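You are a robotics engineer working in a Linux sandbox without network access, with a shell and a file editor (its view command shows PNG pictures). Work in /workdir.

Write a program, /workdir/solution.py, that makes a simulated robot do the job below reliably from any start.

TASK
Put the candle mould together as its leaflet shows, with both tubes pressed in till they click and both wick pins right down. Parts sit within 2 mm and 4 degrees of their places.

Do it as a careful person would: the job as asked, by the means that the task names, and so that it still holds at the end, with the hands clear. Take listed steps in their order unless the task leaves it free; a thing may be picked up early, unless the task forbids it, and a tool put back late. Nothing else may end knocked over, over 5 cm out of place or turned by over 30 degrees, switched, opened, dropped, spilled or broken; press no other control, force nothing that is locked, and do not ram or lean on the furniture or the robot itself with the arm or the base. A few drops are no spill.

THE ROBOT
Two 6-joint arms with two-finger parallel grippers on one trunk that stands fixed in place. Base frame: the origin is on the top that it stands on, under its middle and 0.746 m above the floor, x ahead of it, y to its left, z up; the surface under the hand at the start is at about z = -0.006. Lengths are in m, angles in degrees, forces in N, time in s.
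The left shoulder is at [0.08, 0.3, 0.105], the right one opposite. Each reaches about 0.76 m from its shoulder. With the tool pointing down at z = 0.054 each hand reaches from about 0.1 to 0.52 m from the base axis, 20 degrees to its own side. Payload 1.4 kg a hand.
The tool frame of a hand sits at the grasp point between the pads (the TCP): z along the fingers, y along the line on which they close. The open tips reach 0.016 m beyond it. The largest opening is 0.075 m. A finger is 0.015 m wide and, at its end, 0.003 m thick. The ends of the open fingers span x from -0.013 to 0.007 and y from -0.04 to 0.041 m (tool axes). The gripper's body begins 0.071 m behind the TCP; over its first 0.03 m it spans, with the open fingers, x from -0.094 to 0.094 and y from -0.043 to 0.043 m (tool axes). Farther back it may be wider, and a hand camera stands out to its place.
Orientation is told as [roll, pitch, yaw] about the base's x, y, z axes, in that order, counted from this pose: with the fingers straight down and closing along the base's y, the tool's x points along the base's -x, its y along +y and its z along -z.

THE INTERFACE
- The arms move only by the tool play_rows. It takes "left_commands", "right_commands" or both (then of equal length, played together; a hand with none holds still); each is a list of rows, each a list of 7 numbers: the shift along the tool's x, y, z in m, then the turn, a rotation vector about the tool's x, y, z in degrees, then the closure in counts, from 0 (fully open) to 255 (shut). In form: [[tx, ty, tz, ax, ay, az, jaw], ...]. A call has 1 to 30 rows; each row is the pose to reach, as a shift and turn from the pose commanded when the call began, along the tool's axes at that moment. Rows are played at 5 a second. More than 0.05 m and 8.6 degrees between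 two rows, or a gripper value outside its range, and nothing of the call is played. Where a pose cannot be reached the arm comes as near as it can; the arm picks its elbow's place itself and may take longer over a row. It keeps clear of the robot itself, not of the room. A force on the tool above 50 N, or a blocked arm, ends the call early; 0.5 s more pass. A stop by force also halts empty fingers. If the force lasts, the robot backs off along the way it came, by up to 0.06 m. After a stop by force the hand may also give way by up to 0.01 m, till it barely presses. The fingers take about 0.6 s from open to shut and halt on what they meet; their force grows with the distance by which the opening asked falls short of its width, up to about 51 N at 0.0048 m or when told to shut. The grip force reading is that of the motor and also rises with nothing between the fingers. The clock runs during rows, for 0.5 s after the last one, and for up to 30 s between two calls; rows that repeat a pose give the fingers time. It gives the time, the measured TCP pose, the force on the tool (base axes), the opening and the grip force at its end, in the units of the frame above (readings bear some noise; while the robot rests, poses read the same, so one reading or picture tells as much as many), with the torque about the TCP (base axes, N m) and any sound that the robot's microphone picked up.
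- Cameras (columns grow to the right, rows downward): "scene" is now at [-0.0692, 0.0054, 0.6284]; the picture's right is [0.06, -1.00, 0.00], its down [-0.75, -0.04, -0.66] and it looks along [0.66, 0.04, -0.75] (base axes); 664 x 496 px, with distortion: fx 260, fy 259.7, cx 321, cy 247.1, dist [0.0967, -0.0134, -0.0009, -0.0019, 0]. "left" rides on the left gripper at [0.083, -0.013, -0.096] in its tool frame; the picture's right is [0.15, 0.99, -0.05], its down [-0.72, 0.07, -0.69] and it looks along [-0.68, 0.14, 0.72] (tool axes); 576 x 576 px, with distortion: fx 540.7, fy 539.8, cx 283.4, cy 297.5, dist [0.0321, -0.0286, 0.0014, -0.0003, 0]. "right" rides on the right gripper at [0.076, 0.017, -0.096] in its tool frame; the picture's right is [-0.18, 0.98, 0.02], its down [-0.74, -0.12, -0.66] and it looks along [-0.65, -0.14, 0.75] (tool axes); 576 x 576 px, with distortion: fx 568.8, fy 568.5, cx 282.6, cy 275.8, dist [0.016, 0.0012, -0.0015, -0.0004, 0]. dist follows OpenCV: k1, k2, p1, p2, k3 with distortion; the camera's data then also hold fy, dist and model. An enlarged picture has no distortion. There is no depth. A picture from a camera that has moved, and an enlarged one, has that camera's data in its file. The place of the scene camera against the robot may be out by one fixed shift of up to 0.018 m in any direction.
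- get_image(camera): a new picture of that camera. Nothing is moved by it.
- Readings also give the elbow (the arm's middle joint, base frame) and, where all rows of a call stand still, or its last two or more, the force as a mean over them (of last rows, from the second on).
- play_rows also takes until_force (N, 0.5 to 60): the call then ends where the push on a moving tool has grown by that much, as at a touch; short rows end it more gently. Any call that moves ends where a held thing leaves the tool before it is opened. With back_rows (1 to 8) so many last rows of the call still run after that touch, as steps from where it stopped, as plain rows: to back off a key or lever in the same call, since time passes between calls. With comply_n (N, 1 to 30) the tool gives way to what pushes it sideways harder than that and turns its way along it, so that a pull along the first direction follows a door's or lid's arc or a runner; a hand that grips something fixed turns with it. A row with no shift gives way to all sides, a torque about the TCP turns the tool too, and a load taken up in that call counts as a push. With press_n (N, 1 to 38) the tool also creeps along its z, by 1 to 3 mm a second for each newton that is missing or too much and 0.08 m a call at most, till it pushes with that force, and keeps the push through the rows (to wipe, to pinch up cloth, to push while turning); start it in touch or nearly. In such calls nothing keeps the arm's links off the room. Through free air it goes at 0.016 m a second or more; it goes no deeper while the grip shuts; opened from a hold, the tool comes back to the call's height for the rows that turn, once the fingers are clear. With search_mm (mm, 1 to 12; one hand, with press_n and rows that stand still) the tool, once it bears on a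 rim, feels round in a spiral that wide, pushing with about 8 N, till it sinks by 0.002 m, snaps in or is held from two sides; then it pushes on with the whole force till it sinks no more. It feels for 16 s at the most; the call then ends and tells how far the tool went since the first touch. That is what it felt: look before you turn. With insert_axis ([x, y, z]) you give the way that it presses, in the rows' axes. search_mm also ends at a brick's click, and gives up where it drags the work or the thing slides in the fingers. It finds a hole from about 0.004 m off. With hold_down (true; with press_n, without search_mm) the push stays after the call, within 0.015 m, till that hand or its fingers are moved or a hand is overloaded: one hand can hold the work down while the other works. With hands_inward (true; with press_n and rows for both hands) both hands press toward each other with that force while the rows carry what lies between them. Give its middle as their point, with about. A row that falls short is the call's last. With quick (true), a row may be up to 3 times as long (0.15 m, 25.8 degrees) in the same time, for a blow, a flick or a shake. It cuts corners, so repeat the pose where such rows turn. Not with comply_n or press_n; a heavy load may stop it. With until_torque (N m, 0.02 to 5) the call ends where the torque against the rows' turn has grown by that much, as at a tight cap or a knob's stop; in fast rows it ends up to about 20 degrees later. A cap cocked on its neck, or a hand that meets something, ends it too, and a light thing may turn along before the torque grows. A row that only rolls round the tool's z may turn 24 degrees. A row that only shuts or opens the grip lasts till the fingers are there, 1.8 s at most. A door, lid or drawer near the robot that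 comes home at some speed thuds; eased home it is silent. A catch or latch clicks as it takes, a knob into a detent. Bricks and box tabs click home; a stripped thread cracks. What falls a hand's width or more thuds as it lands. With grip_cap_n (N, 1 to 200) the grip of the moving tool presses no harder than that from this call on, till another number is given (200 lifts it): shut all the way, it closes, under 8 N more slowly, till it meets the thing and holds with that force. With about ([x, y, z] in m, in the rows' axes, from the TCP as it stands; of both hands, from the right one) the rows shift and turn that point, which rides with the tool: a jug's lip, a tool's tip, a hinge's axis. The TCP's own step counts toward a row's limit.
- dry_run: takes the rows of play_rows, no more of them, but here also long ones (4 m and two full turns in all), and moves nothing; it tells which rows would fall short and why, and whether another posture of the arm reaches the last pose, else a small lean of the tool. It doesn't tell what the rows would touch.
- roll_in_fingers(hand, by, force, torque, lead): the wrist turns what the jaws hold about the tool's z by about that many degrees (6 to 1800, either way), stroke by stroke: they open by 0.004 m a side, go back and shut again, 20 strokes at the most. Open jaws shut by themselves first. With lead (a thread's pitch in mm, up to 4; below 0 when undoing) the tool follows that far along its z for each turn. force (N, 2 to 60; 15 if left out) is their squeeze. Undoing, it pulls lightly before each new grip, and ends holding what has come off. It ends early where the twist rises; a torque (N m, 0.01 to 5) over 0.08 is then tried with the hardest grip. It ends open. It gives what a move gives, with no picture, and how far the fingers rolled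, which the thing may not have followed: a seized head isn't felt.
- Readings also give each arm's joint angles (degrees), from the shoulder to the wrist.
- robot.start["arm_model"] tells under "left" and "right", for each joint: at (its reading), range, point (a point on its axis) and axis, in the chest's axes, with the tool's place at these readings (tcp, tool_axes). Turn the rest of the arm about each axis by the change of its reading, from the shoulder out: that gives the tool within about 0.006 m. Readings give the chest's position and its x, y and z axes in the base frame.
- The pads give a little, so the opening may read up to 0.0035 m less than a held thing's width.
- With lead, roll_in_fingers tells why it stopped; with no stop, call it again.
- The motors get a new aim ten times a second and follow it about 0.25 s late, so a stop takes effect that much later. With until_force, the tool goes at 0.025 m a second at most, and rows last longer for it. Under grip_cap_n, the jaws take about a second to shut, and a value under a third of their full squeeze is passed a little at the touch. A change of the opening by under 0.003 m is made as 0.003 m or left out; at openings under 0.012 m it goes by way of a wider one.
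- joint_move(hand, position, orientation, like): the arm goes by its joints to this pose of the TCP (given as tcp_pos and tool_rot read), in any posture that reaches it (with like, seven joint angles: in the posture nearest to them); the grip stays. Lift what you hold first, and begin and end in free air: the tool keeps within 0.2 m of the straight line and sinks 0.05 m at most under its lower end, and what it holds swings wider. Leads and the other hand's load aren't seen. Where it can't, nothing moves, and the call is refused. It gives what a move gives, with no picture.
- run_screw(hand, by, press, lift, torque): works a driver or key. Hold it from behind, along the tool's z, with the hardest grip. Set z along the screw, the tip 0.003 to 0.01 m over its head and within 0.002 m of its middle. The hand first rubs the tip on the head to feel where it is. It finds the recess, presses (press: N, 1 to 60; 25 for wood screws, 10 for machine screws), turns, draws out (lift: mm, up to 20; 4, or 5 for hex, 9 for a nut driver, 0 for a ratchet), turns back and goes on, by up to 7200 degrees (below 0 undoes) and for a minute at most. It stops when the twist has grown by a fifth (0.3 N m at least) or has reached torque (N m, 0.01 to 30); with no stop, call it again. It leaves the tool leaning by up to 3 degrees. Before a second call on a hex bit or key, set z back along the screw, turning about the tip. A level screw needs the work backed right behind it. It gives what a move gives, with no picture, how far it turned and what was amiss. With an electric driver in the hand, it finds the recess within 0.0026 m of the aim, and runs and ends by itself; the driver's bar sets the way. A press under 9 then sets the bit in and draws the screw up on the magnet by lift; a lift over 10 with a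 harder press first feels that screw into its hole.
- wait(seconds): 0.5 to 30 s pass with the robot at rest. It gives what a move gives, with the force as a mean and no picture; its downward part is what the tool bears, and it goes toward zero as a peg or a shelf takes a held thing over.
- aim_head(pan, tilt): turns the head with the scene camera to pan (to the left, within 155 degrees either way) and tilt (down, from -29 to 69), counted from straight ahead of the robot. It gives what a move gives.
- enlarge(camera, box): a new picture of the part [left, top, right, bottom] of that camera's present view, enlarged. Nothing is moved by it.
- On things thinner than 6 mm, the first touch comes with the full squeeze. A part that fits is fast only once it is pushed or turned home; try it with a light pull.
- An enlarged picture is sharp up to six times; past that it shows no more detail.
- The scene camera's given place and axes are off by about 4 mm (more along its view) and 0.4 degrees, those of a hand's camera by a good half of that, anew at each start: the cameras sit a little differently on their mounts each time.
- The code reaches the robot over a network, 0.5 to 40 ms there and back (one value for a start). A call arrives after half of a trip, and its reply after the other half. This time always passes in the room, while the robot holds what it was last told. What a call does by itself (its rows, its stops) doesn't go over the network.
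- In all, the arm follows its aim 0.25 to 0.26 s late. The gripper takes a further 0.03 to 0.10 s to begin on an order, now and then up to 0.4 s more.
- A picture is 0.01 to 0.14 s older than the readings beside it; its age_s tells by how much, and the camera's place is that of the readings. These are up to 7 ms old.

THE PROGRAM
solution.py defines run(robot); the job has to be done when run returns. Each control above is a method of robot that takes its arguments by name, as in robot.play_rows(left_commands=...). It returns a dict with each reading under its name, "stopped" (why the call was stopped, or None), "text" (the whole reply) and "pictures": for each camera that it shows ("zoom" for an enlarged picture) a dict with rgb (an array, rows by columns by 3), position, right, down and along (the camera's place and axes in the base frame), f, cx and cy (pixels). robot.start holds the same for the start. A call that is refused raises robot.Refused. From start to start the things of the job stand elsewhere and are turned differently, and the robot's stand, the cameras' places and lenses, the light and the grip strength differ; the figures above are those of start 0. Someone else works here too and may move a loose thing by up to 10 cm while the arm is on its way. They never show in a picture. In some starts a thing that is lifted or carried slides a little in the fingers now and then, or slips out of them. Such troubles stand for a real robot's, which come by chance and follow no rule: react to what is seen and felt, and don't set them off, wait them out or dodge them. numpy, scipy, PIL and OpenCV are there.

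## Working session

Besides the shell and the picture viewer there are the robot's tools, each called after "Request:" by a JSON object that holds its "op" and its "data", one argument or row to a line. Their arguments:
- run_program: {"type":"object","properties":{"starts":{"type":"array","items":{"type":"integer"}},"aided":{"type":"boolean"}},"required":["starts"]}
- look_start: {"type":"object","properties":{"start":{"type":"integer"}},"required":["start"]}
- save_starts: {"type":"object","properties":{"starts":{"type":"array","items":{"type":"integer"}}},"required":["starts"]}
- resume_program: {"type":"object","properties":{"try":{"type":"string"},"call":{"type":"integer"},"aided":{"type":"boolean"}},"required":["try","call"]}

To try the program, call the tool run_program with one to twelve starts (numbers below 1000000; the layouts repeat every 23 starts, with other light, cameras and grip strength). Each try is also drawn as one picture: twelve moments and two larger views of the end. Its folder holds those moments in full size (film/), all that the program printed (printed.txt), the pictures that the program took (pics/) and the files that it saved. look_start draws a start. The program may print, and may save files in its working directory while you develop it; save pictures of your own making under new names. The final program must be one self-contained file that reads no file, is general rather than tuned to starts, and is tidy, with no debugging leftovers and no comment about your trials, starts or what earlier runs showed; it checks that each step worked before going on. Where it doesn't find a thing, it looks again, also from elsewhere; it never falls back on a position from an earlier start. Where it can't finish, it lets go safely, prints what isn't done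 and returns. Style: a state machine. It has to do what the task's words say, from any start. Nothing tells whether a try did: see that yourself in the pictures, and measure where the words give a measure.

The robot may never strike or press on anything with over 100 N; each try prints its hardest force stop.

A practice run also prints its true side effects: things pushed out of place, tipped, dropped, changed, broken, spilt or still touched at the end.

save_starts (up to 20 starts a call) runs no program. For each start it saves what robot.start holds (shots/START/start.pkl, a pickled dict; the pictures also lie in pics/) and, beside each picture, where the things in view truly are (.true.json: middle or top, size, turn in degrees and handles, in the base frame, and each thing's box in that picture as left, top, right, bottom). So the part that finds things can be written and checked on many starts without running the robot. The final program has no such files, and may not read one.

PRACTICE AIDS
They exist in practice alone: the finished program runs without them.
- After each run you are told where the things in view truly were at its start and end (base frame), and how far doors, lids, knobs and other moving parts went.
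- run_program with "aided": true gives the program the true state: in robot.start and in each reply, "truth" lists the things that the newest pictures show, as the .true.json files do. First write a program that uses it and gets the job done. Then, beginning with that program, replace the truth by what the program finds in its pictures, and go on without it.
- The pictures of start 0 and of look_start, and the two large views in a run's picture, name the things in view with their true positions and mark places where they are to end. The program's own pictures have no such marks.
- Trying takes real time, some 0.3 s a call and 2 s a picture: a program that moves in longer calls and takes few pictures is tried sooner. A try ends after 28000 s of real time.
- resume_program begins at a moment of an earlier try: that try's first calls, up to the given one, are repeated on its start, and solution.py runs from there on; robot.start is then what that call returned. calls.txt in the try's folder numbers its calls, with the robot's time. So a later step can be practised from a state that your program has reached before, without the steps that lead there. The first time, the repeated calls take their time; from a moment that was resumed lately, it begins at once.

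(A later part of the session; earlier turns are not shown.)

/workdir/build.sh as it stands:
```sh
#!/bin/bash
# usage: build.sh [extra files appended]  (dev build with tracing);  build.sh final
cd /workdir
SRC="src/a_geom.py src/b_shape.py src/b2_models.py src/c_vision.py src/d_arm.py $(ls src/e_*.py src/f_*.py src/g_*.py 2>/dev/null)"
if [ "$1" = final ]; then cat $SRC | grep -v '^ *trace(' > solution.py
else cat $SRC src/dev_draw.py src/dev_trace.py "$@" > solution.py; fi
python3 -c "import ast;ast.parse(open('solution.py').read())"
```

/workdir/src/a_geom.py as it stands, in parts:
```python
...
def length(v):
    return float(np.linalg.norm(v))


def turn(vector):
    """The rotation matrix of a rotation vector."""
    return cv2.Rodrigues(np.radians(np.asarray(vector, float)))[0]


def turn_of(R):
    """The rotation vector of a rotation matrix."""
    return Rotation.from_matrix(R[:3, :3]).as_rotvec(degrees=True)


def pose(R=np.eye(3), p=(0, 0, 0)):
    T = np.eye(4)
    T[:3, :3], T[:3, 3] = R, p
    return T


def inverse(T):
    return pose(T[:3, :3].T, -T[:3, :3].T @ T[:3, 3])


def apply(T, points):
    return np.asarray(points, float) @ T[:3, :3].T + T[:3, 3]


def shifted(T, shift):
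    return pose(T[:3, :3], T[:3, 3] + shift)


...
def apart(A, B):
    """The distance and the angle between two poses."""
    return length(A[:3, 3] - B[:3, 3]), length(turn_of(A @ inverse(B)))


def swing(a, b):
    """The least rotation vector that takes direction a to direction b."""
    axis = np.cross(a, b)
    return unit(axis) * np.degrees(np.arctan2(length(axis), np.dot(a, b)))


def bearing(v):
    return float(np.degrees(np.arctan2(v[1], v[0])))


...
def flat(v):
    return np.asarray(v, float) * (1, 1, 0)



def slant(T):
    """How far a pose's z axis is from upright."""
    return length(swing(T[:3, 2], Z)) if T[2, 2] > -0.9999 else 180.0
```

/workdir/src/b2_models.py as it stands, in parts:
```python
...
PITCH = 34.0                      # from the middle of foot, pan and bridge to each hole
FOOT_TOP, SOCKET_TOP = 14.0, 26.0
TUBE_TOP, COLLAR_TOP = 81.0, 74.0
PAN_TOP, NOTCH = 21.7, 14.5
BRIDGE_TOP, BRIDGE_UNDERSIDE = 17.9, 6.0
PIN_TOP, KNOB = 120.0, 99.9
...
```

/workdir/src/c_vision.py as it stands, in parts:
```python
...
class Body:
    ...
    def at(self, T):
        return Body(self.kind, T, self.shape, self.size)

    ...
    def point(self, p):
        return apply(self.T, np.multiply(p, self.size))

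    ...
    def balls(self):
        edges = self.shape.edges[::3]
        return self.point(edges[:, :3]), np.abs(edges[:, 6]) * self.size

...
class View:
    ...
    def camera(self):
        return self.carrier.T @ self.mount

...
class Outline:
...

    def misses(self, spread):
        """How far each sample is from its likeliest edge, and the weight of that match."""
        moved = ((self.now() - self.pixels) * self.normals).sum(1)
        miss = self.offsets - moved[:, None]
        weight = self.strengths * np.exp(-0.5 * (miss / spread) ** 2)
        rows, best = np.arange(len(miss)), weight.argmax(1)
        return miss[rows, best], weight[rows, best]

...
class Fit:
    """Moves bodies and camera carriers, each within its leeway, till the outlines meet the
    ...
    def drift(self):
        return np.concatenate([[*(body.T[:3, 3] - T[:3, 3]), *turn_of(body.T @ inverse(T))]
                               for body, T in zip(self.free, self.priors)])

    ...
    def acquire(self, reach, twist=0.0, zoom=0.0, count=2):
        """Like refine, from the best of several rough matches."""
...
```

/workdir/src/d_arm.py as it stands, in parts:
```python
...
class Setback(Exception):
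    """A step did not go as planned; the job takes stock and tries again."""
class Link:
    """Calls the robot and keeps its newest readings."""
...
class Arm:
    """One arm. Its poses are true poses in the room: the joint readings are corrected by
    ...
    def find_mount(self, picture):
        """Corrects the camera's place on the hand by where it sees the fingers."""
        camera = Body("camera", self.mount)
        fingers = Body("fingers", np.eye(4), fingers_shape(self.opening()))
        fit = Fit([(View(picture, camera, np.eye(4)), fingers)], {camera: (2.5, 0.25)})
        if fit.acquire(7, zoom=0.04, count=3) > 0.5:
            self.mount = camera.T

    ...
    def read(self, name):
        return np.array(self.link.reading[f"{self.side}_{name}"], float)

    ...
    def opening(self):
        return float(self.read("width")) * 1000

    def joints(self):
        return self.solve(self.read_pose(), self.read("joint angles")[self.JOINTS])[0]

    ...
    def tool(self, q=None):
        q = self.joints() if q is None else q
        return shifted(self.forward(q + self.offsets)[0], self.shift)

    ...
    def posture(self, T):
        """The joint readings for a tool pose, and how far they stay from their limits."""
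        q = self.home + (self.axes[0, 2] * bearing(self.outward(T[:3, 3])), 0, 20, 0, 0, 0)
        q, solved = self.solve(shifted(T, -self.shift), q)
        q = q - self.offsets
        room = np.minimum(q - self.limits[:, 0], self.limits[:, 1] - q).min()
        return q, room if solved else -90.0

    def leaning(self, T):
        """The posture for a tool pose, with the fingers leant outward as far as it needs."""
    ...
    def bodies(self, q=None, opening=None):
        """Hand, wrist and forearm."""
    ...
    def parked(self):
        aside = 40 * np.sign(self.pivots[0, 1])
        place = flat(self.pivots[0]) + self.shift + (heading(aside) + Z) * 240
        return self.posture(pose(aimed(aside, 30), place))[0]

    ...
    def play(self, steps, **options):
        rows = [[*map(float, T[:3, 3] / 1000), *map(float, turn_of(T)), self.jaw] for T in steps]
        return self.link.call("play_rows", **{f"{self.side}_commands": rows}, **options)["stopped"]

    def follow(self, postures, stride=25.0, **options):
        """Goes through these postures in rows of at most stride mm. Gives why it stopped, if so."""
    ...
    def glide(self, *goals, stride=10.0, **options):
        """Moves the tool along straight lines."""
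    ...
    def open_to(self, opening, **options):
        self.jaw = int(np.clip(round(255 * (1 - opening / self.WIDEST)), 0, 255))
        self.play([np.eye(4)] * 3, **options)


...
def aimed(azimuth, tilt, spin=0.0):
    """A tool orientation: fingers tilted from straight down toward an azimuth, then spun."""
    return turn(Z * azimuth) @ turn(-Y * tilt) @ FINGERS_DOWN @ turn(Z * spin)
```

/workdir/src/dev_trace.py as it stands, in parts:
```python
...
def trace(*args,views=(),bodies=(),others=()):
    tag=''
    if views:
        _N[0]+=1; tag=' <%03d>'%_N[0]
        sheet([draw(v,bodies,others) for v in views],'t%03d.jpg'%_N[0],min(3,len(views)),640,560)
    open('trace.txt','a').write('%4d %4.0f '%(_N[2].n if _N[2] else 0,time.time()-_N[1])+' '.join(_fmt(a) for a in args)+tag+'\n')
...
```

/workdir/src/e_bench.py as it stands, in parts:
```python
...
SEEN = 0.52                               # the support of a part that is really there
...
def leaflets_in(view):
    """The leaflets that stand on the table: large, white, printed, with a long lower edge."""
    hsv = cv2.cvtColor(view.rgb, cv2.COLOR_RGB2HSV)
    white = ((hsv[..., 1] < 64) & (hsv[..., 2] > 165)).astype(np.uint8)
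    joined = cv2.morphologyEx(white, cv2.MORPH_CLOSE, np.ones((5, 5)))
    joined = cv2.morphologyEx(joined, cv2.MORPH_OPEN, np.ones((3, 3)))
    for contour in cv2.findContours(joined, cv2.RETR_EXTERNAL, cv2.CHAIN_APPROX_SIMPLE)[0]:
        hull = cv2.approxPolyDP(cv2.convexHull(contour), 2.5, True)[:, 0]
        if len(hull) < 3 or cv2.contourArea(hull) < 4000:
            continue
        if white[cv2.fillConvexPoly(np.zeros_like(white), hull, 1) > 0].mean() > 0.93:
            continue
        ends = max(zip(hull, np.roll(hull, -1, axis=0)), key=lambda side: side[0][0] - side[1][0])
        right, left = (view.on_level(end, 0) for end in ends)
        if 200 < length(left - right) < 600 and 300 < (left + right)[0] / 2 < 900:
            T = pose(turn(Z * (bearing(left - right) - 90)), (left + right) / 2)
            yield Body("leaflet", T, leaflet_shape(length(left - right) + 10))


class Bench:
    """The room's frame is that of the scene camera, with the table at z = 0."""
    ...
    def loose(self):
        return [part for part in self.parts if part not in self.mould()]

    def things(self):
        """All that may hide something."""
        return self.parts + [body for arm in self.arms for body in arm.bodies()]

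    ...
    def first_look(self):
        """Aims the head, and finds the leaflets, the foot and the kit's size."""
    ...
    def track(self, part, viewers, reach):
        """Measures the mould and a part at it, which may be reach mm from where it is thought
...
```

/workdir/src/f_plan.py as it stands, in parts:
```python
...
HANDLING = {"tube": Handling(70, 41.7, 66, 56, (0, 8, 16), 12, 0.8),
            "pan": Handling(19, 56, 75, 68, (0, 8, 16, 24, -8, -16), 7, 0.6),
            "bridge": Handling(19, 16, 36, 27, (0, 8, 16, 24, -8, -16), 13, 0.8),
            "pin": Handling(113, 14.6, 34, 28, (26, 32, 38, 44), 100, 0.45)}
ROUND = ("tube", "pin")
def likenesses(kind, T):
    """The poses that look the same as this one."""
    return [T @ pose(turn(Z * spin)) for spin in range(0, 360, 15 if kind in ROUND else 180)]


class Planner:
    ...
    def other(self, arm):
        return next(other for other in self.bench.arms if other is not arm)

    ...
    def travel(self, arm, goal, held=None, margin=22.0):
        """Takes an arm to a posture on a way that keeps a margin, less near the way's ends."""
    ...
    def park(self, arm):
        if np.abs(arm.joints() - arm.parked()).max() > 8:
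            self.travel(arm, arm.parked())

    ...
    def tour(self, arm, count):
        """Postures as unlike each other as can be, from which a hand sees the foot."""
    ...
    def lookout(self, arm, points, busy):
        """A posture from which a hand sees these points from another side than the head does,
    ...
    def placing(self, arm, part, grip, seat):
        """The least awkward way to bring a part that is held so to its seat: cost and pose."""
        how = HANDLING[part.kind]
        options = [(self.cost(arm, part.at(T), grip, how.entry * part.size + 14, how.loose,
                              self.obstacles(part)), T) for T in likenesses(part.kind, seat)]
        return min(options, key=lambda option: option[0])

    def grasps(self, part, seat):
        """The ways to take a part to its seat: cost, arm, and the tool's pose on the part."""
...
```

```bash
cd /workdir && python3 - <<'EOF'
s=open('src/e_bench.py').read()
s=s.replace('''        if 200 < length(left - right) < 600 and 300 < (left + right)[0] / 2 < 900:
            T = pose(turn(Z * (bearing(left - right) - 90)), (left + right) / 2)
''','''        T = pose(turn(Z * (bearing(left - right) - 90)), (left + right) / 2)
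        if 200 < length(left - right) < 600 and 350 < T[0, 3] < 900 and abs(T[1, 3]) < 600:
''')
open('src/e_bench.py','w').write(s)
s=open('src/c_vision.py').read()
s=s.replace('''    def misses(self''','''    def drawn_by(self, offsets):
        """A copy whose samples each have one edge, this far along their normals."""
        drawn = copy.copy(self)
        drawn.offsets, drawn.strengths = offsets[:, None], np.ones((len(offsets), 1))
        return drawn

    def misses(self''')
open('src/c_vision.py','w').write(s)
EOF
cat > src/g_job.py <<'EOF'


# --------------------------------------------------------------------------
# The job
# --------------------------------------------------------------------------

PAN_LEVEL = FOOT_TOP + COLLAR_TOP
BRIDGE_LEVEL = PAN_LEVEL + NOTCH - BRIDGE_UNDERSIDE
PIN_LEVEL = BRIDGE_LEVEL + BRIDGE_TOP - KNOB

# The leaflet's order: each kind of part, with its seats in the foot's axes.
LEAFLET = {"tube": [(-PITCH, 0, FOOT_TOP), (PITCH, 0, FOOT_TOP)],
           "pan": [(0, 0, PAN_LEVEL)],
           "bridge": [(0, 0, BRIDGE_LEVEL)],
           "pin": [(-PITCH, 0, PIN_LEVEL), (PITCH, 0, PIN_LEVEL)]}


class Job:
    """A state machine. Each state is a method that gives the next state."""

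    def __init__(self, robot):
        self.link = Link(robot)
        self.arms = [Arm(self.link, side) for side in ("left", "right")]
        self.bench = Bench(self.link, self.arms)
        self.planner = Planner(self.bench)
        self.built = {}
        self.arm = self.part = self.place = self.grip = None
        self.holding = False

    def run(self):
        state = self.prepare
        while state:
            trace("==", state.__name__)
            try:
                state = state()
            except Setback as setback:
                print(f"Setback in {state.__name__}: {setback}")
                trace("SETBACK", setback)
                state = None

    def seat(self, place=None):
        place = place or self.place
        foot = self.bench.foot
        T = pose(foot.T[:3, :3], foot.point(place))
        if place in LEAFLET["pin"]:
            bridge = self.built[LEAFLET["bridge"][0]]
            holes = bridge.point([(-PITCH, 0, BRIDGE_TOP), (PITCH, 0, BRIDGE_TOP)])
            T[:3, 3] = min(holes - Z * KNOB * foot.size, key=lambda p: length(p - T[:3, 3]))
        return T

    def goal(self, rise=0.0):
        """The pose in or over its seat that is most like the part's present one."""
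        seat, part = shifted(self.seat(), Z * rise), self.part
        if part.kind in ROUND:
            return pose(turn(swing(part.T[:3, 2], Z)) @ part.T[:3, :3], seat[:3, 3])
        return min(likenesses(part.kind, seat), key=lambda T: apart(T, part.T)[1])

    def misfit(self):
        """How far the part is beside its seat where it meets it, how far over it, and its turn."""
        goal, part = self.goal(), self.part
        reach = {"pan": PITCH, "bridge": 64}.get(part.kind, 0)
        ends = [(-reach, 0, 0), (reach, 0, 0)]
        off = part.point(ends) - part.at(goal).point(ends)
        trace("   misfit", off.mean(0), turn_of(part.T @ inverse(goal)), self.arm.read("ft_force"), self.arm.opening())
        return max(map(length, flat(off))), off[:, 2].mean(), apart(goal, part.T)[1]

    def measure(self, reach=0):
        if not self.bench.track(self.part, self.viewers, reach):
            if not self.bench.track(self.part, self.viewers, 14):
                raise Setback(f"the {self.part.kind} isn't seen at the mould")

    def steer(self, T, stride=5.0):
        """Moves the held part to a pose."""
        in_hand = inverse(self.arm.tool()) @ self.part.T
        stopped = self.arm.glide(T @ inverse(in_hand), stride=stride)
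        self.part.T = self.arm.tool() @ in_hand
        self.check_grip()
        return stopped

    def check_grip(self):
        width = HANDLING[self.part.kind].width * self.part.size
        if not width - 8 < self.arm.opening() < width + 3:
            raise Setback(f"the {self.part.kind} isn't between the fingers")

    def sight(self, part, leeway, reach):
        """Corrects a part's pose by the working hand's own camera."""
        view = self.arm.view()
        others = [body for body in self.bench.things() if body is not self.part]
        before = part.T
        support = Fit([(view, part)], {part: leeway}, others).acquire(reach, 4, 0.03)
        trace("sight", support, part.T[:3, 3] - before[:3, 3], turn_of(part.T @ inverse(before)), views=[view], bodies=[part], others=others)
        if support < SEEN - 0.1:
            raise Setback(f"the {self.arm.side} hand doesn't see the {part.kind}")

    # States

    def prepare(self):
        for arm in self.arms:
            arm.find_mount(self.link.start["pictures"][arm.side])
            raised = pose(aimed(0, 30), flat(arm.pivots[0]) + (240, 0, 240))
            arm.follow([arm.posture(raised)[0], arm.parked()], 40)
        self.bench.first_look()
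        self.bench.survey()
        return self.calibrate

    def calibrate(self):
        bench, sightings = self.bench, []
        for arm in self.arms:
            for q in self.planner.tour(arm, 5):
                self.planner.travel(arm, q, margin=45)
                view = arm.view()
                fit = Fit([(view, part) for part in bench.parts], {view.carrier: (10, 3)}, bench.things())
                support = fit.acquire(55, 7, 0.07, 3)
                trace("tour", support, sum(fit.count.values()), fit.drift())
                if support > SEEN - 0.1:
                    sightings.append((arm, arm.joints(), view))
            self.planner.travel(arm, arm.parked(), margin=45)
        bench.calibrate(sightings)
        return self.choose

    def survey(self):
        for arm in self.arms:
            self.planner.park(arm)
        self.bench.survey()
        return self.choose

    def choose(self):
        for kind, places in LEAFLET.items():
            empty = [place for place in places if place not in self.built]
            if empty:
                break
        else:
            return None
        parts = [part for part in self.bench.loose() if part.kind == kind]
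        options = [(cost, arm, grip, part, place) for part in parts for place in empty
                   for cost, arm, grip in self.planner.grasps(part, self.seat(place))]
        if not options:
            raise Setback(f"no {kind} can be taken")
        cost, self.arm, self.grip, self.part, self.place = min(options, key=lambda o: o[0])
        trace("chosen", kind, self.arm.side, cost, 180 - slant(self.grip), self.place, len(options))
        return self.approach

    def approach(self):
        arm, part, how = self.arm, self.part, HANDLING[self.part.kind]
        arm.open_to(75)
        rise = (part.shape.high[2] - how.height) * part.size + 40
        self.planner.travel(arm, arm.leaning(shifted(part.T @ self.grip, Z * rise)))
        return self.grasp

    def grasp(self):
        arm, how = self.arm, HANDLING[self.part.kind]
        seen = self.part.at(self.part.T)
        leeway = (4, 2 if seen.kind == "pin" else (0.5, 0.5, 3))
        self.sight(seen, leeway, 10)
        arm.open_to(how.wide)
        T = seen.T @ self.grip
        arm.glide(shifted(T, Z * (arm.tool()[2, 3] - T[2, 3] - 15)), shifted(T, Z * 1.5), stride=8)
        for _ in range(4):
            self.sight(seen, leeway, 4)
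            T = seen.T @ self.grip
            off = apply(inverse(arm.tool()), T[:3, 3])
            trace("   off", off, turn_of(inverse(arm.tool()) @ T))
            if (np.abs(off) < (2.0, 1.2, 1.5)).all():
                break
            arm.glide(T, stride=5)
        arm.open_to(0)
        self.part.T = seen.T
        trace("   gripped", arm.opening(), how.width * seen.size, arm.read("gripper_force"))
        self.check_grip()
        self.holding = True
        return self.lift

    def lift(self):
        part = self.part
        self.steer(shifted(part.T, part.T[:3, 2] * (52 if part.kind == "pin" else 25)), 8)
        self.sight(part, (3, 3), 6)
        return self.carry

    def carry(self):
        arm, part, how = self.arm, self.part, HANDLING[self.part.kind]
        grip = inverse(part.T) @ arm.tool()
        cost, goal = self.planner.placing(arm, part, grip, self.seat())
        if cost == np.inf:
            raise Setback(f"the {part.kind} can't be brought to its seat as it is held")
        over = shifted(goal, Z * (how.entry * part.size + 13))
        postures = [arm.leaning(T @ grip) for T in (goal, over, shifted(goal, Z * 60))]
        watcher = self.planner.other(arm)
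        busy = [body for q in postures for body in arm.bodies(q)]
        post = self.planner.lookout(watcher, part.at(shifted(over, -Z * 10)).balls()[0], busy)
        self.viewers = [arm]
        if post is not None:
            self.planner.travel(watcher, post)
            self.viewers.append(watcher)
        self.planner.travel(arm, postures[1], part)
        self.check_grip()
        return self.align

    def align(self):
        how = HANDLING[self.part.kind]
        hover = how.entry * self.part.size + 3
        self.measure(10)
        for attempt in range(16):
            self.steer(self.goal(hover))
            self.measure()
            aside, rise, angle = self.misfit()
            if aside < how.play * (1 + attempt / 16) and abs(rise - hover) < 2.5 and angle < 1.5:
                return self.insert
        raise Setback(f"the {self.part.kind} doesn't come over its seat")

    def insert(self):
        part = self.part
        for rise in {"tube": (3,), "pan": (-1,), "bridge": (-1,), "pin": (92, 65, 35, 12, -1)}[part.kind]:
            self.steer(self.goal(rise * part.size), 3)
            self.measure(4)
            self.misfit()
        return self.press if part.kind == "tube" else self.release

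    def press(self):
        arm = self.arm
        before = arm.tool()
        down = (-arm.tool()[2, :3]).tolist()
        arm.play([np.eye(4)] * 15, press_n=28, insert_axis=down)
        trace("pressed", arm.tool()[:3, 3] - before[:3, 3], self.link.clicks)
        self.measure(4)
        self.misfit()
        return self.release

    def release(self):
        arm, part, how = self.arm, self.part, HANDLING[self.part.kind]
        arm.open_to(how.loose)
        self.holding = False
        rise = (part.shape.high[2] - how.height) * part.size + 35
        arm.glide(shifted(arm.tool(), Z * rise), stride=8)
        self.measure(4)
        self.misfit()
        self.built[self.place] = part
        self.bench.foot.riders.append(part)
        self.planner.park(self.planner.other(arm))
        return self.survey


def run(robot):
    Job(robot).run()
EOF
./build.sh
```

```text
(no output)
```

Request:
{"op": "run_program", "data": {
  "starts": [0]
}}

```text
start 0: the program ran to its end; ended at 312 s after 235 calls; force stops 0; side effects: wick pin is still touched; picture: runs/011_start0/film.png
truly, at the start (base frame, m): candle mould foot middle [0.3, 0.073, 0.007], turned -85.0 degrees; copper pouring pan middle [0.413, 0.263, 0.005], turned -92.0 degrees; wooden wick bridge middle [0.364, -0.043, 0.003], turned 6.0 degrees; wick pin middle [0.387, 0.099, 0.056], turned -62.0 degrees; wick pin middle [0.409, 0.062, 0.056], turned -62.0 degrees; tin mould tube middle [0.295, 0.278, 0.032], turned -72.0 degrees; tin mould tube middle [0.196, 0.169, 0.032], turned -89.0 degrees; small wheel middle [0.397, -0.266, 0.034], turned -83.0 degrees; blue steel anchor middle [0.488, -0.253, 0.031], turned -83.0 degrees; peg board middle [0.378, -0.217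, 0.01], turned -83.0 degrees; minute wheel middle [0.385, -0.166, 0.034], turned -83.0 degrees; great wheel middle [0.287, -0.228, 0.034], turned -83.0 degrees; clock back plate middle [0.384, -0.431, 0.058], turned -83.0 degrees; escape wheel middle [0.477, -0.157, 0.034], turned -83.0 degrees; candle mould leaflet middle [0.575, 0.206, 0.117], turned -79.0 degrees; wick pin block middle [0.399, 0.081, 0.013], turned 28.0 degrees
truly, at the end (base frame, m): candle mould foot middle [0.3, 0.073, 0.007], turned -85.0 degrees; copper pouring pan middle [0.273, 0.191, 0.012], turned -125.0 degrees; wooden wick bridge middle [0.364, -0.08, 0.003], turned -23.0 degrees; wick pin middle [0.401, -0.013, 0.056], turned -101.0 degrees; wick pin middle [0.286, 0.059, 0.134], turned -152.0 degrees; tin mould tube middle [0.297, 0.105, 0.046], turned -95.0 degrees; tin mould tube middle [0.303, 0.041, 0.046], turned -113.0 degrees; wick pin block middle [0.406, -0.033, 0.013], turned 4.0 degrees; great wheel middle [0.287, -0.228, 0.034], turned -83.0 degrees; minute wheel middle [0.385, -0.166, 0.034], turned -83.0 degrees; small wheel middle [0.397, -0.266, 0.034], turned -83.0 degrees; peg board middle [0.378, -0.217, 0.01], turned -83.0 degrees; escape wheel middle [0.477, -0.157, 0.034], turned -83.0 degrees; blue steel anchor middle [0.488, -0.253, 0.031], turned -83.0 degrees; candle mould leaflet middle [0.575, 0.206, 0.117], turned -79.0 degrees; clock back plate middle [0.384, -0.431, 0.058], turned -83.0 degrees
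Setback in align: the bridge isn't between the fingers
```

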